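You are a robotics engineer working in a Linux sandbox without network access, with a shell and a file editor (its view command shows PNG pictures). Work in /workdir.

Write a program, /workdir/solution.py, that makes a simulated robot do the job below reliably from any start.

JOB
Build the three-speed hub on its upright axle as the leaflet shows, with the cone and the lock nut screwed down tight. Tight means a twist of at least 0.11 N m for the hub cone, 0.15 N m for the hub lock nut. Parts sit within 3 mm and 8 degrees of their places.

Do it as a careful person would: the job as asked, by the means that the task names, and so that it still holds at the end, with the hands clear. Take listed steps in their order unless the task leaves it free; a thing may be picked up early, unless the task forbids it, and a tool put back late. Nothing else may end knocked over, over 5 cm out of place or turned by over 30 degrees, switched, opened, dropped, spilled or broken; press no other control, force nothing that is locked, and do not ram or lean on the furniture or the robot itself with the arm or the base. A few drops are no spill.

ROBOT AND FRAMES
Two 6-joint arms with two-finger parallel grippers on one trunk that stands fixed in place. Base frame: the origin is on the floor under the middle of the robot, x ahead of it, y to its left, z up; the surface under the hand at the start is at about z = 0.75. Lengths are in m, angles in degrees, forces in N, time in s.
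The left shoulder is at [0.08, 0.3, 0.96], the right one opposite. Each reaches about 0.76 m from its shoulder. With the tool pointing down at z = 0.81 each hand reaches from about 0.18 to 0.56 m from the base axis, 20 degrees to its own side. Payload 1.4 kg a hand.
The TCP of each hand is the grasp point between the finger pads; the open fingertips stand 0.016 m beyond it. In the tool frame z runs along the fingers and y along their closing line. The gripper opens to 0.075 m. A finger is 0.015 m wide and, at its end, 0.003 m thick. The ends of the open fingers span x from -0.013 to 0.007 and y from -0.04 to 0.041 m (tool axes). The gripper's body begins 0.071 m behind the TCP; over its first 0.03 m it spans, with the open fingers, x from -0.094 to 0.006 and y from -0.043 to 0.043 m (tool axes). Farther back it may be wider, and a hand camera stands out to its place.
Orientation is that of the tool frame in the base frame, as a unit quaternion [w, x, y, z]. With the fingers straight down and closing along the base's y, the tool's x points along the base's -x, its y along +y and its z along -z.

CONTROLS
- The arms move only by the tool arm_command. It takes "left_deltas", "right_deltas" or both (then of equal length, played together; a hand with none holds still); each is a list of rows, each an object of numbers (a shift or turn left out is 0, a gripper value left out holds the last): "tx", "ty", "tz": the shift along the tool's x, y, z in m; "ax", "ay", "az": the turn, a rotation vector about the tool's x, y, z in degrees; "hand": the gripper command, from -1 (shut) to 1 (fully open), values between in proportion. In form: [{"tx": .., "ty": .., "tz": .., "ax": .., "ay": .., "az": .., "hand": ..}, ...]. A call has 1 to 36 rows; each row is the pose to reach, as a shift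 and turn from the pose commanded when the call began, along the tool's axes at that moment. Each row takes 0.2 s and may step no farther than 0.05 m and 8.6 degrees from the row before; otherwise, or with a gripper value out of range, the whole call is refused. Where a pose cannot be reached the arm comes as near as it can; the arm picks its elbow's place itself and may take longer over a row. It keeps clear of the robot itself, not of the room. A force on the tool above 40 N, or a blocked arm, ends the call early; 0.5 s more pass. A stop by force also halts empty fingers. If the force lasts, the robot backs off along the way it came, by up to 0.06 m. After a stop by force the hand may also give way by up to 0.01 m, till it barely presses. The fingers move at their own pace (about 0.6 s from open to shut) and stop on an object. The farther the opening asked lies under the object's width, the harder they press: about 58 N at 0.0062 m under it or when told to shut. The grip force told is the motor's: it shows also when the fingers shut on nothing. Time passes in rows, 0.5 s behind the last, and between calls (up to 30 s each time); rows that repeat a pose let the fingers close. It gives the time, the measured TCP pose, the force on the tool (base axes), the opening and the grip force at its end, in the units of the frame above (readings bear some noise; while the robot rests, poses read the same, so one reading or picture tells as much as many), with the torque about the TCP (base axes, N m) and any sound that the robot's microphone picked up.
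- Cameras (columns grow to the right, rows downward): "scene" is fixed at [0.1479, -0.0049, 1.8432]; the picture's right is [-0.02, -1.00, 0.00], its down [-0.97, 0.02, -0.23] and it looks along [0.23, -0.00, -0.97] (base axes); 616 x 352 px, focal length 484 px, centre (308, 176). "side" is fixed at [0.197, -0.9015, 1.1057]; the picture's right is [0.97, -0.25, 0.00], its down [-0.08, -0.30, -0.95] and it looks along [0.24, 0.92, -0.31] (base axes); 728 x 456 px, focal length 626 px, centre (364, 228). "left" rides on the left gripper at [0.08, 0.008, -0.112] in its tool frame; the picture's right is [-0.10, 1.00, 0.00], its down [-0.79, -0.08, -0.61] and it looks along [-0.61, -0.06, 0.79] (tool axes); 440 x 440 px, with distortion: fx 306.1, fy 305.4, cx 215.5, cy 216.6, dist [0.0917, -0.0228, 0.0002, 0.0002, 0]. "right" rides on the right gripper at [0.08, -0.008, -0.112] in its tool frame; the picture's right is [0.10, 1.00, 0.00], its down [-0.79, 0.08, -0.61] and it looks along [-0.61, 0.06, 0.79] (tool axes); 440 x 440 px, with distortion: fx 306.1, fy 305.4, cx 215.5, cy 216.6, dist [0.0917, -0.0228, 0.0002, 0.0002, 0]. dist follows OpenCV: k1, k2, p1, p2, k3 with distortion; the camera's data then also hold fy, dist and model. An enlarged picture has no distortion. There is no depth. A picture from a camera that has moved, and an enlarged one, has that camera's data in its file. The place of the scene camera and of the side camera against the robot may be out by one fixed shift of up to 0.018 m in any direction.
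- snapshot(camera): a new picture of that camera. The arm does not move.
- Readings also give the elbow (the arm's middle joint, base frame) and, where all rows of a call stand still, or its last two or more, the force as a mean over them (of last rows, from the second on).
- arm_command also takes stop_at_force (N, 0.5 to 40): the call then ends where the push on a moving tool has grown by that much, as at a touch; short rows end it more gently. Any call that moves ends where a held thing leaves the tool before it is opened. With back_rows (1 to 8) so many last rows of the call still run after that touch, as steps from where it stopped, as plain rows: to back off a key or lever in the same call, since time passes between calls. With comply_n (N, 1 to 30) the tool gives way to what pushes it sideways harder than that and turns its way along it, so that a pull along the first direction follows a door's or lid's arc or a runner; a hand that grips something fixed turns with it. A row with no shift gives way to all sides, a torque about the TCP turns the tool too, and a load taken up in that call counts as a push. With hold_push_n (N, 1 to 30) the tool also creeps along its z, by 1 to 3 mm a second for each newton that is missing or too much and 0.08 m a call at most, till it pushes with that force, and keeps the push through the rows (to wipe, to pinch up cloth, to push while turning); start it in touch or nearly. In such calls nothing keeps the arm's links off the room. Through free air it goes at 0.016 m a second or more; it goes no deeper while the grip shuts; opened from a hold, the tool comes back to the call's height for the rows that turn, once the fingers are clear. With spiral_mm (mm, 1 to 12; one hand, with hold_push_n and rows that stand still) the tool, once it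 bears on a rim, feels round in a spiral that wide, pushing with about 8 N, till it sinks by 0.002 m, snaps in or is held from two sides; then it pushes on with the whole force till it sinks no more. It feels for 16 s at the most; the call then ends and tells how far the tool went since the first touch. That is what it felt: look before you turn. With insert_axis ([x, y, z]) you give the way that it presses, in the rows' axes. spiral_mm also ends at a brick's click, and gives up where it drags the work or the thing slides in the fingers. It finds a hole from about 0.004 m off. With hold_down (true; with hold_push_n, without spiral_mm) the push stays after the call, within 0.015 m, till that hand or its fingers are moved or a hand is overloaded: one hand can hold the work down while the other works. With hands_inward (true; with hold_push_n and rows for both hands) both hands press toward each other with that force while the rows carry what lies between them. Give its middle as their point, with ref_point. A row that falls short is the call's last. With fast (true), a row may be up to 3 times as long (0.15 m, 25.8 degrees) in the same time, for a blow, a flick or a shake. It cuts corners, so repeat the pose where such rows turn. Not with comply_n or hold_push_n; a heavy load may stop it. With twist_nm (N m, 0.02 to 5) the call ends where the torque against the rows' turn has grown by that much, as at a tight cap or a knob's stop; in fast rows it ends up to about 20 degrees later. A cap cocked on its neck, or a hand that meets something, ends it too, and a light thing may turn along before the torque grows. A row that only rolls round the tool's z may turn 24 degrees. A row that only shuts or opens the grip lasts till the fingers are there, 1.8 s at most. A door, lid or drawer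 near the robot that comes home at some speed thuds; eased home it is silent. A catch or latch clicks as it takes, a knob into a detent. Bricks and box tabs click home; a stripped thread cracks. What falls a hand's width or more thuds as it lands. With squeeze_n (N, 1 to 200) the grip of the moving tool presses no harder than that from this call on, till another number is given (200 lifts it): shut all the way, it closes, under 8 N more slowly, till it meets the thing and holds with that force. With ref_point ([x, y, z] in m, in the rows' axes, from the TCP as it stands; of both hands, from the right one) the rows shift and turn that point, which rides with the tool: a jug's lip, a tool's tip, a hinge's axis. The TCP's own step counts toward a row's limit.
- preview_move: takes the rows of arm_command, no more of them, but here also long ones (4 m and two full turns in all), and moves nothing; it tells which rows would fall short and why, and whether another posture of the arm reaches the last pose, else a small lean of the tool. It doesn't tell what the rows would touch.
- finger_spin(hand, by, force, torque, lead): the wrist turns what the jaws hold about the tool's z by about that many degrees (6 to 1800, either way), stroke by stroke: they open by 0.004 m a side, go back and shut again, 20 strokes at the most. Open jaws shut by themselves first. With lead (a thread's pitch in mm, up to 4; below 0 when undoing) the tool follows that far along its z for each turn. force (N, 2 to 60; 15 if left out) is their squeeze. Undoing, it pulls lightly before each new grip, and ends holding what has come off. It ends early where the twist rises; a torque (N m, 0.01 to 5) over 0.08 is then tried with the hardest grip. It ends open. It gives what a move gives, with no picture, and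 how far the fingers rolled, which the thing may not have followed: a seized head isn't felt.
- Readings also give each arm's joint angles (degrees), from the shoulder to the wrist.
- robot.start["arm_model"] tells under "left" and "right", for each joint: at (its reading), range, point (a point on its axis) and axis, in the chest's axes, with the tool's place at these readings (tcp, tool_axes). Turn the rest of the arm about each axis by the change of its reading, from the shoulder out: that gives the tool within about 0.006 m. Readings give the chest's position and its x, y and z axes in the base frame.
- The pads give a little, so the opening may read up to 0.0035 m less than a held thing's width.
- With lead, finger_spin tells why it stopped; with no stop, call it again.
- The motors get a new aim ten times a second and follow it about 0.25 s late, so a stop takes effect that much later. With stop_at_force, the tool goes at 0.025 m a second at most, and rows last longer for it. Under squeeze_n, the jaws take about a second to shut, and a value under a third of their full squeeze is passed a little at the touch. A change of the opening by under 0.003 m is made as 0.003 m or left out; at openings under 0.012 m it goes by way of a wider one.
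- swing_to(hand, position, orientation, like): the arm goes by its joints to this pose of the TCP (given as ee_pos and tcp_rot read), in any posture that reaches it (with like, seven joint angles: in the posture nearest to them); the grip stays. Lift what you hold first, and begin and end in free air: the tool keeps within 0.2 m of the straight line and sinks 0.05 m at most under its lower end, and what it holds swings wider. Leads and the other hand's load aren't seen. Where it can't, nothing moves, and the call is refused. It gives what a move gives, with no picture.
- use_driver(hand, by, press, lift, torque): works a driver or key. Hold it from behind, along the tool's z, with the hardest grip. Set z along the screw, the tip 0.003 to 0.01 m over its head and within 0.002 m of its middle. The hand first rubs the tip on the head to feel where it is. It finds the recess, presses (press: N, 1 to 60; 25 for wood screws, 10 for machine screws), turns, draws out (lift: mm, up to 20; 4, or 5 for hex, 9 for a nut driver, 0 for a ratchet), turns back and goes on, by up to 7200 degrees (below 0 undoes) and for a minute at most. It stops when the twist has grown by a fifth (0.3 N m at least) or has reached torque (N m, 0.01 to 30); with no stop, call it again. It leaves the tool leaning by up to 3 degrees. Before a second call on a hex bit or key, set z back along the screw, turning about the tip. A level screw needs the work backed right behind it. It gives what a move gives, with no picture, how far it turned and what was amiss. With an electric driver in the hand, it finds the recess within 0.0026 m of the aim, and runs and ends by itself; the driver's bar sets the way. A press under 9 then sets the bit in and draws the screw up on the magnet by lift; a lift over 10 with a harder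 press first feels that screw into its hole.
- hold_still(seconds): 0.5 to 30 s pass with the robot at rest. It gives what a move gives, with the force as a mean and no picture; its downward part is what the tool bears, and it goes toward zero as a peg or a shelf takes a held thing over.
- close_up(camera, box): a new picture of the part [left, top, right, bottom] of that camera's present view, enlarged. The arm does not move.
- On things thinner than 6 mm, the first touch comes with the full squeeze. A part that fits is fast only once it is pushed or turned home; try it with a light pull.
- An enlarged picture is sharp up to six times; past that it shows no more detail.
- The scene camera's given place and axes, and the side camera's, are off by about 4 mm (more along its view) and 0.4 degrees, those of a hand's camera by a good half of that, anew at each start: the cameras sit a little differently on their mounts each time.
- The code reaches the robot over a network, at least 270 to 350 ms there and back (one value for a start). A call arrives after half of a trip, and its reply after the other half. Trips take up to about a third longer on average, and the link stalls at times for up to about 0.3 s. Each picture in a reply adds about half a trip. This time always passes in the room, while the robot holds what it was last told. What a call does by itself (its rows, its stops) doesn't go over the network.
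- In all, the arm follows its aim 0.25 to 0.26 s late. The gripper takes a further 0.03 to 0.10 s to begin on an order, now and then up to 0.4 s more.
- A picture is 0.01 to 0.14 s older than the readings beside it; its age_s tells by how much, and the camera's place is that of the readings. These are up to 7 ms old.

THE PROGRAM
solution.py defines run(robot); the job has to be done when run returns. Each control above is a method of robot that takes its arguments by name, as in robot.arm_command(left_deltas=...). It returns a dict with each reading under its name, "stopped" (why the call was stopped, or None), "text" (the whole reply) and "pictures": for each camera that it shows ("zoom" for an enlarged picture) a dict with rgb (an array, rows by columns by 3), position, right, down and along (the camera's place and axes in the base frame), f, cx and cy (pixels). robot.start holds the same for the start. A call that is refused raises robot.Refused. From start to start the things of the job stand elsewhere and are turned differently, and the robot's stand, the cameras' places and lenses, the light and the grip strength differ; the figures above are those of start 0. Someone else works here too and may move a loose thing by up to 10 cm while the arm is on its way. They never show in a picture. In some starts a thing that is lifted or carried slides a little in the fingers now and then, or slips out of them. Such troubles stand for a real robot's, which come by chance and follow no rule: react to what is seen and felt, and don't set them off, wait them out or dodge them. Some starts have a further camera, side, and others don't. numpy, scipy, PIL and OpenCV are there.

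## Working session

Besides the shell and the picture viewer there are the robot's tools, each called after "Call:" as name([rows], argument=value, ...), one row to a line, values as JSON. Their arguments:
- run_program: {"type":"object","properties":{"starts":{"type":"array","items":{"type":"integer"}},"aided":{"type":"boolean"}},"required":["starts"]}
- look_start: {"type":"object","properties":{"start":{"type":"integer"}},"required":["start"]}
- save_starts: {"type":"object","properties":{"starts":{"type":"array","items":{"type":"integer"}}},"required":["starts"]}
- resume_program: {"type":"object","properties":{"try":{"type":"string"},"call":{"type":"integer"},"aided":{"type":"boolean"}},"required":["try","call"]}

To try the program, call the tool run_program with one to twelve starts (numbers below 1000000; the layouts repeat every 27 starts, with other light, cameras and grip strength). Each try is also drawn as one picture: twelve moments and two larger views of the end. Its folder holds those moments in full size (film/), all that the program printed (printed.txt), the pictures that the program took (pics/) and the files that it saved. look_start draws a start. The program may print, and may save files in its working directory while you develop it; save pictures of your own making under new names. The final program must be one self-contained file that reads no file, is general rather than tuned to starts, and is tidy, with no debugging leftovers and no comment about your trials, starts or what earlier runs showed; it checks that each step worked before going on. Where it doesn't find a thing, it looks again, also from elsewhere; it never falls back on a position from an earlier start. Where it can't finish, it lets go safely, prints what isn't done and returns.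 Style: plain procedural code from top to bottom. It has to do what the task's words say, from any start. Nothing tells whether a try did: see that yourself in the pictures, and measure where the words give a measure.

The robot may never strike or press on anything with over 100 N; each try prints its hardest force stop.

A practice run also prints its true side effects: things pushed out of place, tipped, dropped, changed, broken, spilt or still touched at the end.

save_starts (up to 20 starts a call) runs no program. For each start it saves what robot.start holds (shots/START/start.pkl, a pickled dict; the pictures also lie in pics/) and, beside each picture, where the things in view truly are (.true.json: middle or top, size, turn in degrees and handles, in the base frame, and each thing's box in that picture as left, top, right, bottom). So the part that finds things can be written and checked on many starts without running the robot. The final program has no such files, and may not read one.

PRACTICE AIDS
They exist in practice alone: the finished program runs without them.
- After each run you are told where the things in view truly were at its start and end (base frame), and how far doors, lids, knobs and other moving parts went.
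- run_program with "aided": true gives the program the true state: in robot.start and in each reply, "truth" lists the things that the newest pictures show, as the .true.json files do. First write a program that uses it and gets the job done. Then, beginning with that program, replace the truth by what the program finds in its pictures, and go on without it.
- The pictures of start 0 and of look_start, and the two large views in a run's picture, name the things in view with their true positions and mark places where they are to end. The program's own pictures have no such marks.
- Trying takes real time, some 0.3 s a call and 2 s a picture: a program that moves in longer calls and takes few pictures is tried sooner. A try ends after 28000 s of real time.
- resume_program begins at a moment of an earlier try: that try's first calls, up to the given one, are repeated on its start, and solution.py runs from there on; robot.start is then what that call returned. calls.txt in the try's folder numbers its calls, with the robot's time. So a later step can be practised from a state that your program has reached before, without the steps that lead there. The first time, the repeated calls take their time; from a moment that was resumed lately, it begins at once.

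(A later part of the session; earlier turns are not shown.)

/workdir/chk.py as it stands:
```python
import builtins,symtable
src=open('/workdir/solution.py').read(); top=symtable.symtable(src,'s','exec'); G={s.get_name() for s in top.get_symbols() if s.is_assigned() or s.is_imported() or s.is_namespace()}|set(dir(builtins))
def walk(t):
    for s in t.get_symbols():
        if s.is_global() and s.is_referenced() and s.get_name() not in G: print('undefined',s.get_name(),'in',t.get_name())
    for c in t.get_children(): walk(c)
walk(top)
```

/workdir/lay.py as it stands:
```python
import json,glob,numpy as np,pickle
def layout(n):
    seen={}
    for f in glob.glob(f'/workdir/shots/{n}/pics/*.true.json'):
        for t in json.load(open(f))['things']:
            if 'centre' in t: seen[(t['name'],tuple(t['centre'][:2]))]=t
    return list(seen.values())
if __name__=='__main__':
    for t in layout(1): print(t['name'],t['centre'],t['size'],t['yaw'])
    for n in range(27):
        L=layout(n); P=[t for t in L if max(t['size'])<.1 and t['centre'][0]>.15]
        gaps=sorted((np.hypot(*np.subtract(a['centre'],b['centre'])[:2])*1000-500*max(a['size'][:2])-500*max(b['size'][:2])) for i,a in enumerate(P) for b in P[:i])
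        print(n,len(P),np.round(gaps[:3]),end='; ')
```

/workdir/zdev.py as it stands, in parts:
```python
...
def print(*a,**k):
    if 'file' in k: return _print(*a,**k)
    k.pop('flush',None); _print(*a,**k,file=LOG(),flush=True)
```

```bash
cd /workdir && python3 -c "
from lay import *
print(sorted((round(t['centre'][0]*1000),round(t['centre'][1]*1000),n,t['name'][:9]) for n in range(27) for t in layout(n) if .15<t['centre'][0]<.235))
print(sorted((round(t['centre'][0]*1000),round(t['centre'][1]*1000),n,t['name'][:9]) for n in range(27) for t in layout(n) if t['centre'][0]>.62 and 'leaflet' not in t['name']))"; grep -B4 -A3 "call 1445" runs/027_start1/log.txt | cut -c1-170; echo; grep -B4 -A3 "call 872" runs/027_start30/log.txt | cut -c1-170; echo; grep -h -B5 "missed the pawl plate" runs/027_start{35,6}/log.txt | cut -c1-170 | head -20; echo; grep -B7 "missed the lock" runs/027_start36/log.txt | cut -c1-170 | head -24;  grep  "grip " runs/027_start36/log.txt | tail -32 | cut -d' ' -f4 | tr '\n' ' '
```

```text
[(201, 113, 2, 'planet ca'), (217, -157, 3, 'red clutc'), (229, -261, 2, 'hub shell'), (229, 260, 1, 'large hub'), (233, -69, 0, 'planet ca')]
[(622, -49, 19, 'red clutc'), (622, 83, 23, 'large hub'), (623, 68, 5, 'planet ge'), (626, -306, 16, 'pawl plat'), (626, -215, 19, 'green axl'), (628, 334, 13, 'brass bal'), (630, 42, 19, 'planet ca'), (635, -320, 17, 'blue pawl'), (661, 23, 5, 'planet ge'), (662, 405, 23, 'sprocket '), (663, 341, 25, 'sprocket '), (669, -277, 24, 'hub shell'), (685, 387, 18, 'planet ca'), (694, 121, 25, 'planet ge'), (695, -235, 14, 'hub shell'), (731, -271, 26, 'green axl')]
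1437 2180 stroke -13.56 [0.05, 0.04, -0.02] [-0.3, -1.6, -0.6] 16.1 [0. 0. 0. 0. 0. 0.] stopped in row 3 (right hand): the torque grew by the amount asked; the commanded 
1439 2181 hub lock nut [0.04 0.13 148.22 0.12 10.58] [0.68 1.04 -0.37] [0.87 0.66]
1443 2186 steer [0.1 -1.2 2.6] [0.5 0.5 2.2] [1.3 -1. 1.] [-1.4 1. -2.2 0.2 0.1 0.1]
1444 2188 grip 16.1 30.5 [-0.03, -0.05, 0.0]
   [call 1445 arm_command] stopped=stopped in row 3 (right hand): the held thing left the tool; the commanded pose is now the measured one ['stopped in row 3 (right hand)
1445 2190 stroke -15.18 [0.01, -0.03, -0.02] [-2.5, -0.1, -2.1] 0.0 [0. 0. 0. 0. 0. 0.] stopped in row 3 (right hand): the held thing left the tool; the commanded pose is
1447 2192 hub lock nut [0.09 0.17 148.12 0.26 10.24] [0.46 1.65 -0.2] [0.82 0.63]
1449 2196 steer [-0.3 -0.6 -12.2] [1.3 0.2 -0.2] [1.3 0.2 -0.2 0.3 0.1 0.4]

866 1198 hub pawl plate [-0.43 -0.65 92.54 0.31 -45.12] [0.09 0.09 0.1] [0.62 0.79]
869 1206 hub pawl plate [-0.23 0.6 91.68 0.65 -44.72] [-0.07 0.02 -0.2] [0.63 0.65]
870 1208 steer [0.7 1.7 -7.8] [-0.6 0.2 0.9] [-0.6 0.2 0.9 -0.2 0.3 0.2]
871 1209 steer [-1.2 0.1 -0.5] [-1.2 0.1 -0.5 -0.2 0.3 0.2]
   [call 872 arm_command] stopped=stopped in row 2 (right hand): the held thing left the tool; the commanded pose is now the measured one ['stopped in row 2 (right hand):
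872 1212 grip 40.4 16.9 [-0.05, -0.01, -0.01]
873 1217 stroke -149.05 [0.13, 0.01, 0.1] [-5.8, -7.8, -0.2] 40.4 [-4.38 2.46 -0.44 0.65 1.11 0.49] None
875 1218 hub pawl plate [0.36 0.03 92.32 0.34 167.01] [-0.11 0.4 0.39] [0.66 0.58]

877 1166 hub pawl plate [-0.64 0.21 91.76 0.3 -173.23] [-0.01 0.09 -0.62] [0.6 0.77]
880 1174 hub pawl plate [0.11 0.04 91.75 0.35 -173.69] [0.41 0.43 -0.51] [0.58 0.68]
882 1178 steer [-1.7 -0.2 -7.8] [1.7 0.2 2.] [0.7 0. 0.2 -0.3 -0.2 -0.1]
884 1180 steer [-0.5 -0.3 -2.9] [1. -0.3 0.8] [1. -0.3 0.8 -0.4 -0.1 -0.1]
885 1182 grip 48.4 16.3 [0.02, -0.02, -0.03]
Trouble: the fingers missed the pawl plate.
--
911 1146 hub pawl plate [0.04 -0.04 91.88 0.39 10.53] [-0.38 -0.15 -0.14] [0.67 0.75]
916 1160 hub pawl plate [0.42 -0.34 91.87 0.22 10.52] [-0.13 1.66 0.83] [0.66 0.7]
918 1163 steer [-0.3 -3.2 -8.5] [1.4 -0.4 5.6] [1.3 1.3 3.7 0.1 -0.5 0.2]
922 1168 steer [1.9 1.9 -0.7] [-1.1 -0.7 -4.3] [-0.7 -0.3 -1.3] [-0.5 -0.5 -0.2 -0.4 0.1 0.1]
923 1170 grip 47.5 15.1 [-0.03, -0.02, -0.01]
Trouble: the fingers missed the pawl plate.
--
931 1183 hub pawl plate [0.17 -0.09 91.95 0.31 10.61] [-0.14 0.03 0.04] [0.65 0.74]
936 1195 hub pawl plate [0.36 -0.23 91.92 0.27 10.48] [0.82 0.55 1.02] [0.65 0.7]
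938 1198 steer [-0.6 -0.8 -9.8] [0.3 0.5 1.2] [0.2 -0.3 1.3 -0.3 -0.1 -0.1]
940 1200 steer [-0.4 -1.1 -1.7] [-0.9 1.1 0.5] [-0.9 1.1 0.5 -0.4 0.1 0.1]
941 1202 grip 47.7 17.3 [0.01, 0.09, 0.02]
Trouble: the fingers missed the pawl plate.

1516 1986 hub lock nut [0.19 0.28 138.85 0.53 -163.52] [0.17 0.26 -0.42] [0.56 0.21]
1520 1994 steer [0.8 -0.4 -4.7] [-0.1 0.7 -1.9] [-0.7 -0.1 -1.] [-0.6 -0.4 0.1 0. 0.4 0.2]
1521 1996 grip 18.9 34.5 [-0.07, 0.08, -0.03]
1522 2002 stroke -114.05 [0.1, 0.0, 0.11] [-3.4, -4.6, -0.6] 18.6 [-1.39 -0.5 3.12 0.27 0.16 0.46] None
1524 2003 hub lock nut [-0.05 -0.1 137.13 0.13 57.29] [-0.11 0.54 0.1] [0.59 0.15]
1525 2007 steer [-0.1 -1.3 0.3] [-0.1 -1.3 0.3 -0.3 0.6 0.1]
1526 2009 grip 22.4 28.0 [0.02, -0.1, -0.01]
Trouble: the fingers missed the lock nut.
--
1550 2050 hub lock nut [0.08 0.08 138.6 0.08 -38.69] [-0.64 0.41 0.48] [0.52 0.15]
1551 2055 steer [0.4 -1.3 0.1] [0.4 -1.3 0.1 0. 0.6 0.1]
1552 2056 grip 18.9 28.8 [-0.06, 0.06, -0.03]
1553 2061 stroke -119.05 [0.1, -0.02, 0.07] [0.8, 0.3, -0.3] 18.9 [-1.16 -0.91 2.15 0.36 0.38 0.53] None
1555 2063 hub lock nut [0.1 0.18 136.82 0.12 -177.73] [-0.13 0.37 0.42] [0.52 0.1]
1557 2068 steer [-0.8 -1.6 -2.] [0.3 0.1 0.6] [0.3 0.1 0.6 -0.1 0.2 0.]
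1558 2070 grip 22.7 27.7 [-0.02, -0.01, -0.02]
Trouble: the fingers missed the lock nut.
--
1569 2087 hub lock nut [0.01 0.02 127.59 0.13 165.33] [-0.31 0.17 -0.77] [0.62 0.34]
1570 2087 hub lock nut [-0.11 0.12 127.36 0.24 160.23] [-0.06 -0.07 -0.3] [0.55 0.26]
1570 2087 swing right 25 -38.09 111.91
1575 2100 hub lock nut [-0.09 0.05 127.97 0.17 165.47] [-0.05 3.52 0.07] [0.47 0.41]
1576 2102 steer [-0. -2.8 -0.2] [0.1 -0. -0.] [0.1 -0. -0. 0.3 -0.4 0.2]
1580 2106 steer [1.6 -0. -1.9] [1.1 0.1 -1.5] [0.2 -0.1 -1.2] [-0.2 -0.2 -0.3 0.3 -0.2 0.1]
24.0 23.4 24.0 18.9 18.9 22.4 18.9 18.9 22.7 23.4 23.4 23.7 23.7 24.0 23.7 24.0 16.3 16.3 16.3 16.3 16.0 16.3 16.3 16.3 16.3 16.0 16.0 16.0 16.0 16.0 16.0 16.0 
```

```bash
cd /workdir && ls && wc -l src/* zdev.py x8.py && cat mk.sh && cat x8.py && cat zdev.py
```

```text
chk.py
dev.py
e1.py
e2.py
e3.py
e4.py
e5.py
lay.py
lg.sh
lib0.py
log.txt
mk.sh
mont.py
pics
runs
shapes0.py
shots
sm.sh
solution.py
src
src_025
st.py
start0
t1.py
t10.py
t11.py
t12.py
t13.py
t14.py
t15.py
t16.py
t17.py
t18.py
t19.py
t2.py
t20.py
t21.py
t22.py
t23.py
t24.py
t25.py
t26.py
t27.py
t28.py
t29.py
t3.py
t30.py
t31.py
t32.py
t33.py
t34.py
t35.py
t36.py
t37.py
t4.py
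t40.py
t41.py
t42.py
t5.py
t6.py
t7.py
t8.py
t9.py
tmp
x1.py
x2.py
x3.py
x4.py
x5.py
x6.py
x7.py
x8.py
x9.py
zdev.py
   209 src/a_geom.py
    75 src/b_parts.py
   173 src/c_vision.py
   218 src/d_arm.py
   108 src/e_room.py
   100 src/f_survey.py
   279 src/g_search.py
   200 src/h_plan.py
   407 src/i_handle.py
   202 src/k_main.py
    84 zdev.py
    19 x8.py
  2074 total
#!/bin/bash
cd /workdir; for f in src/*.py "$@"; do cat $f; echo; echo; done > solution.py
python3 chk.py
RESUME=None; LAST=18
def run(robot):
    cv2.setNumThreads(1)
    robot=Tap(robot); NOTE['robot']=robot; t0=time.time(); first=0
    try:
        if RESUME: job=restore(robot,'/workdir/runs/%s/cp_%d.pkl'%RESUME); first=RESUME[1]
        else:
            job=new_job(robot); calibrate(job); print('STAND',job.stand[:2,3],robot.t)
            for a in job.arms: a.lookouts=lookouts(a)
            search(job,mapping=True)
            for a in job.arms: a.post=find_post(job,a)
            print('MISSING',[k.name for k in missing(job)],len(job.parts))
            checkpoint(job,'0')
        for n,k in list(enumerate(ORDER))[first:LAST]:
            if not build(job,k): print('FAILED',n,k.name); break
            checkpoint(job,str(n+1))
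        free_hands(job)
    except Exception: print(traceback.format_exc()[-1200:])
    print('calls',robot.n,'wall',round(time.time()-t0),'in calls',round(robot.wall),'cpu',round(time.process_time()))

# ======== development harness
import pickle, time, os, traceback
np.set_printoptions(precision=2, suppress=True, linewidth=200)
class Tap:
    def __init__(s, robot):
        s.r = robot; s.start = robot.start; s.Refused = robot.Refused; s.n = 0; s.t = robot.start.get('t', 0); s.wall = 0; s.log = []
    def __getattr__(s, name):
        f = getattr(s.r, name)
        def call(**k):
            t = time.time(); s.n += 1
            r = f(**k); s.wall += time.time() - t; s.t = r.get('t', s.t)
            if 'truth' in r and r['truth']: s.truth = r['truth']
            extra = [l for l in r['text'].split('\n') if any(w in l for w in ('sound', 'reach', 'heard', 'click', 'thud', 'crack', 'left the'))]
            if (r['stopped'] or extra) and name != 'preview_move': print('   [call %d %s] stopped=%s %s' % (s.n, name, r['stopped'], extra))
            return r
        return call
def new_job(robot):
    job = SimpleNamespace(arms=[make_arm(robot, s) for s in ('right', 'left')], parts=[], fixed_points=np.zeros((0, 3)), walls=TRUNK+(convex(box((-400,2000),(400,2000),(0,2000))),), leaflet=(), table=np.zeros((2,2)), foot=None, tried=[], stand=None, sightings=[])
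    return job
def slim(view): return dict(rgb=view.rgb, f=view.f, centre=view.centre, stated=view.stated, eye=view.eye, tool=view.tool, side=view.arm.side, width=view.arm.width, mount=view.arm.mount)
NAMES={'large hub ball cage':LARGE_CAGE,'sprocket driver':DRIVER,'brass ball ring':BALL_RING,'red clutch spring':SPRING,'sliding clutch':CLUTCH,'planet carrier':CARRIER,'planet gear':PLANET,'toothed gear ring':GEAR_RING,'pawl plate':PLATE,'blue pawl':PAWL,'hub shell':SHELL,'small hub ball cage':SMALL_CAGE,'hub cone':CONE,'green axle spacer':SPACER,'hub lock nut':NUT}
def fat(d):
    S=d['stated']; v=make_view(dict(rgb=d['rgb'],f=d['f'],cx=d['centre'][0]+.5,cy=d['centre'][1]+.5,right=S[:3,0],down=S[:3,1],along=S[:3,2],position=S[:3,3]/1000))
    v.eye=d['eye']; v.tool=d['tool']; v.hand=(gripper_solids(d['width'],0.8),inverse(d['mount'])); v.side=d['side']; v.arm=SimpleNamespace(width=d['width'],mount=d['mount'],side=d['side']); return v
NOTE=dict(n=0,robot=None)
def overlay(view,items,s=1,cols=((255,0,255),(0,255,255),(255,255,0),(0,255,0))):
    im=(255*(view.rgb/255.)**0.8).astype(np.uint8)
    for k,(shape,T,scr) in enumerate(items):
        p,d=visible_edges(view,shape,T,scr)
        for u in to_pixels(view,apply(T,p)).round().astype(int): im[u[1],u[0]]=cols[k%4]
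    return im
PEND=[]
def note(tag,*a):
    if tag=='+': PEND.append(a[0]); return
    if tag=='steer': a=(*PEND,*a)
    if tag=='lower': a=(*a,*PEND)
    PEND.clear()
    r=NOTE['robot']; n=r.n if r else 0
    if tag in('look','hand','anchor'):
        arm,view,kind,seen,found,d=a
        cv2.imwrite(f'n{n:04d}_{tag}.jpg',overlay(view,[(kind.shape,inverse(view.eye)@seen,[view.hand])])[...,::-1]); a=(arm.side,kind.name,round(found,2),d)
    if tag=='hub':
        cv2.imwrite(f'n{n:04d}_{tag}.jpg',overlay(a[0][0][0],[q[1:] for q in a[0]])[...,::-1]); a=a[1:]
    if tag=='measure':
        E,x,f=a; h=len(E)//2
        cv2.imwrite(f'n{n:04d}_{tag}.jpg',np.hstack([overlay(e[0][0],[q[1:] for q in e]) for e in (E[:h],E[h:])])[...,::-1]); a=(x.round(1),f)
    if tag=='identify':
        view,parts=a
        cv2.imwrite(f'n{n:04d}_{tag}{len(os.listdir("."))}.jpg',overlay(view,[(p.kind.shape,inverse(view.eye)@p.pose,[]) for p in parts[:1]])[...,::-1]); a=['%s %.2f |'%(p.kind.name,p.score) for p in parts[:2]]
    if tag=='scan':
        job,view,wood,looked,unknown=a
        m=np.dstack([wood*150+unknown*100,wood*120+taken_cells(job)*100,(looked&~wood)*200]).astype(np.uint8)[::-1,::-1]
        m=cv2.resize(m,None,fx=3,fy=3,interpolation=cv2.INTER_NEAREST)[:438]; im=view.rgb.copy(); im[known_pixels(job,view,5)]//=2
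        cv2.imwrite(f'n{n:04d}_{tag}.jpg',np.hstack([im[:438],m])[...,::-1]); pickle.dump((slim(view),view.arm.grey),open(f'n{n:04d}_scan.pkl','wb'))
        a=(view.arm.side,view.tool[:3,3].round(),round(pitch_of(view.tool)),job.table.ravel(),[l.corners[:4].mean(0).round() for l in job.leaflet],int(unknown.sum()))
    import re
    t=' '.join(str(round(v,2) if isinstance(v,float) else v) for v in a); t=re.sub(r' +',' ',t).replace('[ ','[').replace(' ]',']')
    print(n,round(r.t) if r else 0,tag,t,file=LOG(),flush=True)
def checkpoint(job,name):
    r=job.arms[0].robot; kinds=[p.kind for p in job.parts]
    for a in job.arms: a.robot=None; a.reply={k:v for k,v in a.reply.items() if k!='pictures'}
    for p in job.parts: p.kind=p.kind.name
    pickle.dump((job,r.n,{k:v for k,v in r.start.items()}),open(f'cp_{name}.pkl','wb'))
    for a in job.arms: a.robot=r
    for p,k in zip(job.parts,kinds): p.kind=k
    print('CHECKPOINT',name,'call',r.n,'t',r.t,flush=True)
def restore(robot,path):
    job,robot.n,robot.start=pickle.load(open(path,'rb'))
    for a in job.arms: a.robot=robot
    job.fixed_points=apply(job.stand,studs(STAND+AXLE))
    for p in job.parts:
        p.kind=[k for k in ORDER if k.name==p.kind][0]
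        if p.seat is not None: p.seat=min(PINNED[p.kind.name][1],key=lambda S:np.abs(S-p.seat).sum())
    return job

_LOG=[]
def LOG():
    if not _LOG: _LOG.append(open('log.txt','w'))
    return _LOG[0]
_print=print
def print(*a,**k):
    if 'file' in k: return _print(*a,**k)
    k.pop('flush',None); _print(*a,**k,file=LOG(),flush=True)
```

```bash
cd /workdir && cat src/a_geom.py src/b_parts.py
```

```text
from types import SimpleNamespace

import cv2
import numpy as np
from scipy.optimize import least_squares
from scipy.spatial import ConvexHull
from scipy.spatial.transform import Rotation


class Trouble(Exception):
    """A step did not work out."""


class Lost(Trouble):
    """A part is no longer where it was thought to be."""

    def __init__(self, part, how):
        super().__init__(f"the {part.kind.name} {how}")
        self.part = part


# ---------------------------------------------------------------- poses (4 x 4, millimetres and degrees)

UP = np.array([0.0, 0.0, 1.0])


def pose(shift=(0, 0, 0), turn=(0, 0, 0)):
    T = np.eye(4)
    T[:3, :3] = cv2.Rodrigues(np.radians(np.asarray(turn, float)))[0]
    T[:3, 3] = shift
    return T


def spin(angle):
    return pose(turn=(0, 0, angle))


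def raised(T, height):
    return pose((0, 0, height)) @ T


def inverse(T):
    out = np.eye(4)
    out[:3, :3] = T[:3, :3].T
    out[:3, 3] = -T[:3, :3].T @ T[:3, 3]
    return out


def apply(T, points):
    return np.asarray(points, float) @ T[:3, :3].T + T[:3, 3]


def turn_of(T):
    return Rotation.from_matrix(T[:3, :3]).as_rotvec(degrees=True)


def nudged(T, change):
    """T shifted by change[:3] and turned by change[3:6] about its own origin, both in the outer axes."""
    out = pose(turn=change[3:6]) @ T
    out[:3, 3] = T[:3, 3] + change[:3]
    return out


def difference(A, B):
    """The change that nudges B into A."""
    return np.r_[A[:3, 3] - B[:3, 3], turn_of(A @ inverse(B))]


def unit(v):
    return v / np.maximum(np.linalg.norm(v, axis=-1, keepdims=True), 1e-9)


def heading(v):
    return np.degrees(np.arctan2(v[1], v[0]))


def toward(angle):
    return np.array([np.cos(np.radians(angle)), np.sin(np.radians(angle)), 0.0])


def wrap(angle, period=360.0):
    return (angle + period / 2) % period - period / 2


def yaw_of(T):
    """The heading of a frame whose y axis is level."""
    return wrap(heading(T[:3, 1]) - 90)


def lean_of(T):
    return np.degrees(np.arccos(np.clip(T[2, 2], -1, 1)))


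# ---------------------------------------------------------------- shapes: stacks of extruded outlines

def circle(radius, at=(0, 0), corners=64):
    angle = np.arange(corners) * 2 * np.pi / corners
    return np.c_[np.cos(angle), np.sin(angle)] * radius + at[:2]


def oblong(half_x, half_y, at=(0, 0)):
    return np.array([(1, 1), (-1, 1), (-1, -1), (1, -1)]) * (half_x, half_y) + np.asarray(at[:2], float)


def toothed(count, profile):
    """An outline that repeats a profile of (share of one pitch, radius) count times."""
    return np.array([toward((k + share) * 360 / count)[:2] * radius for k in range(count) for share, radius in profile])


def slab(low, high, outline, *holes, edges="tbs"):
    """An extruded outline with holes. edges names those that show: top, bottom, sides."""
    loops = [circle(loop) if np.isscalar(loop) else np.asarray(loop, float) for loop in (outline,) + holes]
    middle = (loops[0].max(0) + loops[0].min(0)) / 2
    reach = np.linalg.norm(loops[0] - middle, axis=1).max() + 0.3
    solid = np.zeros((int(reach * 20) + 1,) * 2, np.uint8)
    cv2.fillPoly(solid, [np.round((loop - middle + reach) * 10).astype(np.int32) for loop in loops], 1)
    solid = cv2.erode(solid, np.ones((5, 5)), borderValue=0)
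    return dict(low=low, high=high, loops=loops, edges=edges, middle=middle, reach=reach, solid=solid)


def along_loop(loop, spacing):
    """Evenly spaced points on a closed outline, with their directions."""
    side = np.roll(loop, -1, 0) - loop
    run = np.r_[0, np.cumsum(np.linalg.norm(side, axis=1))]
    count = max(8, int(run[-1] / spacing))
    at = (np.arange(count) + 0.5) * run[-1] / count
    k = np.searchsorted(run, at) - 1
    return loop[k] + unit(side[k]) * (at - run[k])[:, None], unit(side[k])


def studs(shape):
    """Points on a shape's outside, to keep clear of."""
    return np.array([(x, y, z) for piece in shape for x, y in along_loop(piece["loops"][0], 3)[0]
                     for z in np.linspace(piece["high"], piece["low"], 1 + int(np.ceil((piece["high"] - piece["low"] - 1.2) / 5)))])


def edge_points(shape, eye, spacing):
    """Points along a shape's edges and contours as seen from eye, with their directions."""
    points, directions = [np.zeros((0, 3))], [np.zeros((0, 3))]
    for piece in shape:
        for loop in piece["loops"]:
            flat, ahead = along_loop(loop, spacing)
            side = unit(np.roll(loop, -1, 0) - loop)
            for mark, z in (("b", piece["low"]), ("t", piece["high"])):
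                if mark in piece["edges"]:
                    points.append(np.c_[flat, np.full(len(flat), z)])
                    directions.append(np.c_[ahead, np.zeros(len(flat))])
            if "s" in piece["edges"]:
                facing = side[:, 1] * (eye[0] - loop[:, 0]) > side[:, 0] * (eye[1] - loop[:, 1])
                sharp = (side * np.roll(side, 1, 0)).sum(1) < 0.75
                count = max(1, int((piece["high"] - piece["low"]) / spacing))
                z = piece["low"] + (np.arange(count) + 0.5) * (piece["high"] - piece["low"]) / count
                for corner in loop[(facing != np.roll(facing, 1)) | sharp]:
                    points.append(np.c_[np.tile(corner, (count, 1)), z])
                    directions.append(np.tile(UP, (count, 1)))
    return np.concatenate(points), np.concatenate(directions)


def hidden(shape, points, eye):
    """Which points have some of the shape between them and the eye (all in the shape's frame)."""
    out = np.zeros(len(points), bool)
    ray = eye - points
    rise = np.where(np.abs(ray[:, 2]) < 1e-6, 1e-6, ray[:, 2])
    level = np.maximum((ray[:, :2] ** 2).sum(1), 1e-9)
    for piece in shape:
        ends = (np.array([[piece["low"] + 0.1], [piece["high"] - 0.1]]) - points[:, 2]) / rise
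        off = points[:, :2] - piece["middle"]
        nearest = -(off * ray[:, :2]).sum(1) / level
        half = np.sqrt(np.maximum(nearest ** 2 - ((off ** 2).sum(1) - piece["reach"] ** 2) / level, 0))
        first = np.maximum(np.maximum(ends.min(0), nearest - half), 0)
        last = np.minimum(np.minimum(ends.max(0), nearest + half), 1)
        k = np.nonzero((last > first) & ~out)[0]
        if len(k):
            t = first[k, None] + (last - first)[k, None] * np.linspace(0.01, 0.99, 40)
            cell = (off[k, None] + t[..., None] * ray[k, None, :2] + piece["reach"]) * 10 + 0.5
            cell = np.clip(cell.astype(int), 0, len(piece["solid"]) - 1)
            out[k] = piece["solid"][cell[..., 1], cell[..., 0]].any(1)
    return out



# ---------------------------------------------------------------- convex solids

def convex(corners):
    corners = np.asarray(corners, float)
    return SimpleNamespace(corners=corners, planes=np.unique(ConvexHull(corners).equations.round(6), axis=0))


def box(xs, ys, zs):
    return np.array([(x, y, z) for x in xs for y in ys for z in zs], float)


def prism(radius, low, high):
    return np.array([(x, y, z) for x, y in circle(radius * 1.035, corners=12) for z in (low, high)])


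def distance_to(solid, points):
    """A lower bound for each point's distance from a convex solid; negative inside."""
    return (solid.planes[:, :3] @ points.T + solid.planes[:, 3:]).max(0)


def behind(solid, points, eye):
    """Which points have the convex solid between them and the eye."""
    height = solid.planes[:, :3] @ points.T + solid.planes[:, 3:]
    rate = solid.planes[:, :3] @ eye[:, None] + solid.planes[:, 3:] - height
    crossing = -height / np.where(np.abs(rate) < 1e-9, 1e-9, rate)
    enter = np.where(rate < 0, crossing, 0).max(0).clip(0)
    leave = np.where(rate >= 0, crossing, 1).min(0)
    return enter < leave
# ---------------------------------------------------------------- the stand and the parts (origin: middle of the underside)

AXLE_TIP = 160.9
SUN_TOP = 92.3
LEAD = 1.0
STAND = ([slab(0, 4.8, oblong(35, 55))]
         + [slab(4.8, 6.05, circle(4.4, (27 * a, 47 * b))) for a in (1, -1) for b in (1, -1)]
         + [slab(4.8, 18.4, oblong(21.9, 25.9), edges="t"), slab(18.4, 25.2, 9, edges=""), slab(25.2, 27.8, 12.9)])
AXLE = [slab(27.8, 79.5, 7.75, edges="ts"), slab(79.5, SUN_TOP, 7.4, edges=""), slab(SUN_TOP, 94.9, 4.72, edges=""),
        slab(94.9, 127.2, 4.72), slab(127.2, AXLE_TIP - 1, 4.75, edges="s"), slab(AXLE_TIP - 1, AXLE_TIP, 3.8, edges="t")]
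FINGER_RIM = np.array([(0, 13.8), (1, 14.2), (1.8, 14.9), (2.5, 14.2), (2.9, 13), (7.2, -12), (15, -31)])
PLANET_PINS = [spin(angle) @ pose((14.25, 0, 8)) for angle in (-30, 90, 210)]
PAWL_PINS = [spin(angle) @ pose((15.5, 0, 8), (0, 0, 90)) for angle in (0, 180)]


def finger_rims(width):
    """The outer rims of the two fingers as the hand's camera sees them, and their pose in the tool's frame."""
    line = np.r_[FINGER_RIM, FINGER_RIM[-2:0:-1]] + (width / 2, 0)
    return [slab(5.9, 6, line * (sign, 1), edges="t") for sign in (1, -1)], pose(turn=np.full(3, 120 / 3 ** 0.5))


def ball_cage(radius, bore):
    return [slab(0, 0.8, radius, bore), slab(0.8, 6.1, radius - 1, bore + 1, edges=""), slab(6.1, 6.9, radius, bore)]


def pins(places, radius, top):
    return [piece for T in places for piece in (slab(8, top - 0.8, circle(radius, T[:2, 3], 24)),
                                                slab(top - 0.8, top, circle(radius - 0.8, T[:2, 3], 24), edges="t"))]


def make_kind(name, colour, shape, period, width, band, grips=None, middle=0.0, flips=False):
    """A kind of part. It looks the same every period degrees (0: round) and, if it flips, upside down.

    The fingers take it by its width, in a band of heights round the point (middle, 0); grips lists the headings
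    that the hand may have against it.
    """
    points = studs(shape)
    return SimpleNamespace(name=name, colour=colour, shape=shape, period=period, width=width, band=band, flips=flips,
                           grips=range(0, 360, 10) if grips is None else grips, middle=middle, studs=points,
                           radius=np.linalg.norm(points[:, :2] - (middle, 0), axis=1).max(), height=points[:, 2].max())


PAWL_OUTLINE = [4.03 * toward(angle)[:2] for angle in np.linspace(80, 280, 25)] + [(14.45, -1.42), (14.45, 1.42)]
CLUTCH_OUTLINE = [apply(spin(angle), corner)[:2] for angle in range(0, 360, 90)
                  for corner in [(17, -3.5, 0), (17, 3.5, 0)] + [12 * toward(a) for a in np.linspace(17, 73, 10)]]

LARGE_CAGE = make_kind("large ball cage", "brass", ball_cage(12.87, 8.47), 0, 25.7, (1, 7), flips=True)
DRIVER = make_kind("sprocket driver", "grey", [
    slab(0, 2.5, toothed(14, [(-0.37, 25.1), (-0.07, 31.2), (0.07, 31.2), (0.37, 25.1)]), 8.27), slab(2.5, 6.05, 18.65, 8.27, edges="ts"),
    slab(6.05, 23.7, 16.24, 8.27, edges="s"), slab(23.7, 24.8, 15.65, 9.4, edges="t")], 360 / 14, 32.5, (15, 25))
BALL_RING = make_kind("brass ball ring", "brass", [
    slab(0.6, 2.6, 28, 16.4, edges="bs"), slab(2.6, 3.2, 27.4, 16.5, edges="t"), slab(3.2, 11.2, 24.8, 16.35, edges="ts"),
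    slab(11.2, 11.8, 24.2, 16.35, edges="t")], 0, 49.6, (6, 12))
SPRING = make_kind("red spring", "red", [slab(0.6, 8, 10.8, 8.85)], 0, 22, (1, 8.5), flips=True)
CLUTCH = make_kind("sliding clutch", "grey", [slab(0, 7.8, CLUTCH_OUTLINE, 8.34)], 90, 34, (1, 8), range(0, 360, 90), flips=True)
CARRIER = make_kind("planet carrier", "grey", [slab(0.6, 7.4, 20.5, 8.27), slab(7.4, 8, 19.9, 9.2, edges="t")]
                    + pins(PLANET_PINS, 2.2, 27.1), 120, 41, (1, 8))
PLANET = make_kind("planet gear", "brass", [slab(0, 12, toothed(14, [(-0.36, 5.83), (-0.14, 7.08), (0.14, 7.08), (0.36, 5.83)]), 2.37)],
                   360 / 14, 13, (4, 12), flips=True)
GEAR_RING = make_kind("gear ring", "grey", [slab(0, 41.9, 24.4, 22, edges="bs"), slab(30, 42.3, 22, 20.3, edges=""),
                                            slab(41.9, 42.4, 23.9, 22, edges="t")], 0, 48.8, (30, 42))
PLATE = make_kind("pawl plate", "grey", [slab(0, 7.9, 20.5, 8.2, *[circle(2.42, T[:2, 3], 24) for T in PLANET_PINS]),
                                         slab(7.9, 15.6, 10.6, 8.2, edges="ts"), slab(15.6, 16, 10.2, 8.6, edges="t")]
                  + pins(PAWL_PINS, 1.82, 17), 360, 41, (1.5, 8))
PAWL = make_kind("blue pawl", "blue", [slab(0, 8.85, PAWL_OUTLINE, 2)], 360, 18.5, (3, 9), (0, 90, 180, 270), 5.2, flips=True)
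SHELL = make_kind("hub shell", "grey", [
    slab(0, 4.3, 27.8, edges="bs"), slab(4.3, 6.55, 36), slab(6.55, 62.3, 27.8, edges="s"), slab(62.3, 64.6, 36),
    slab(64.6, 72.7, 27.9, edges="ts"), slab(72.7, 79.8, 19.05, 5.36, edges="ts"), slab(79.8, 83.2, 19.05, 11.46, edges="s"),
    slab(83.2, 84, 18.25, 12.26, edges="t")], 0, 38.1, (74.5, 84))
SMALL_CAGE = make_kind("small ball cage", "brass", ball_cage(10.88, 5.48), 0, 21.8, (1, 7), flips=True)
CONE = make_kind("hub cone", "grey", [slab(0, 10.2, 12.2, 4.85), slab(10.2, 10.8, 11.6, 5.95, edges="t")], 0, 24.5, (3, 11), flips=True)
SPACER = make_kind("green spacer", "green", [slab(0.5, 7.4, 10.03, 5.3), slab(7.4, 8.05, 9.5, 6.05, edges="t")], 0, 20, (1, 8), flips=True)
NUT = make_kind("lock nut", "grey", [slab(0, 8, circle(9.86, corners=6), 5.22)], 60, 17, (1.5, 8), range(0, 360, 60), flips=True)
ORDER = [LARGE_CAGE, DRIVER, BALL_RING, SPRING, CLUTCH, CARRIER, PLANET, PLANET, PLANET, GEAR_RING, PLATE, PAWL, PAWL,
         SHELL, SMALL_CAGE, CONE, SPACER, NUT]
```

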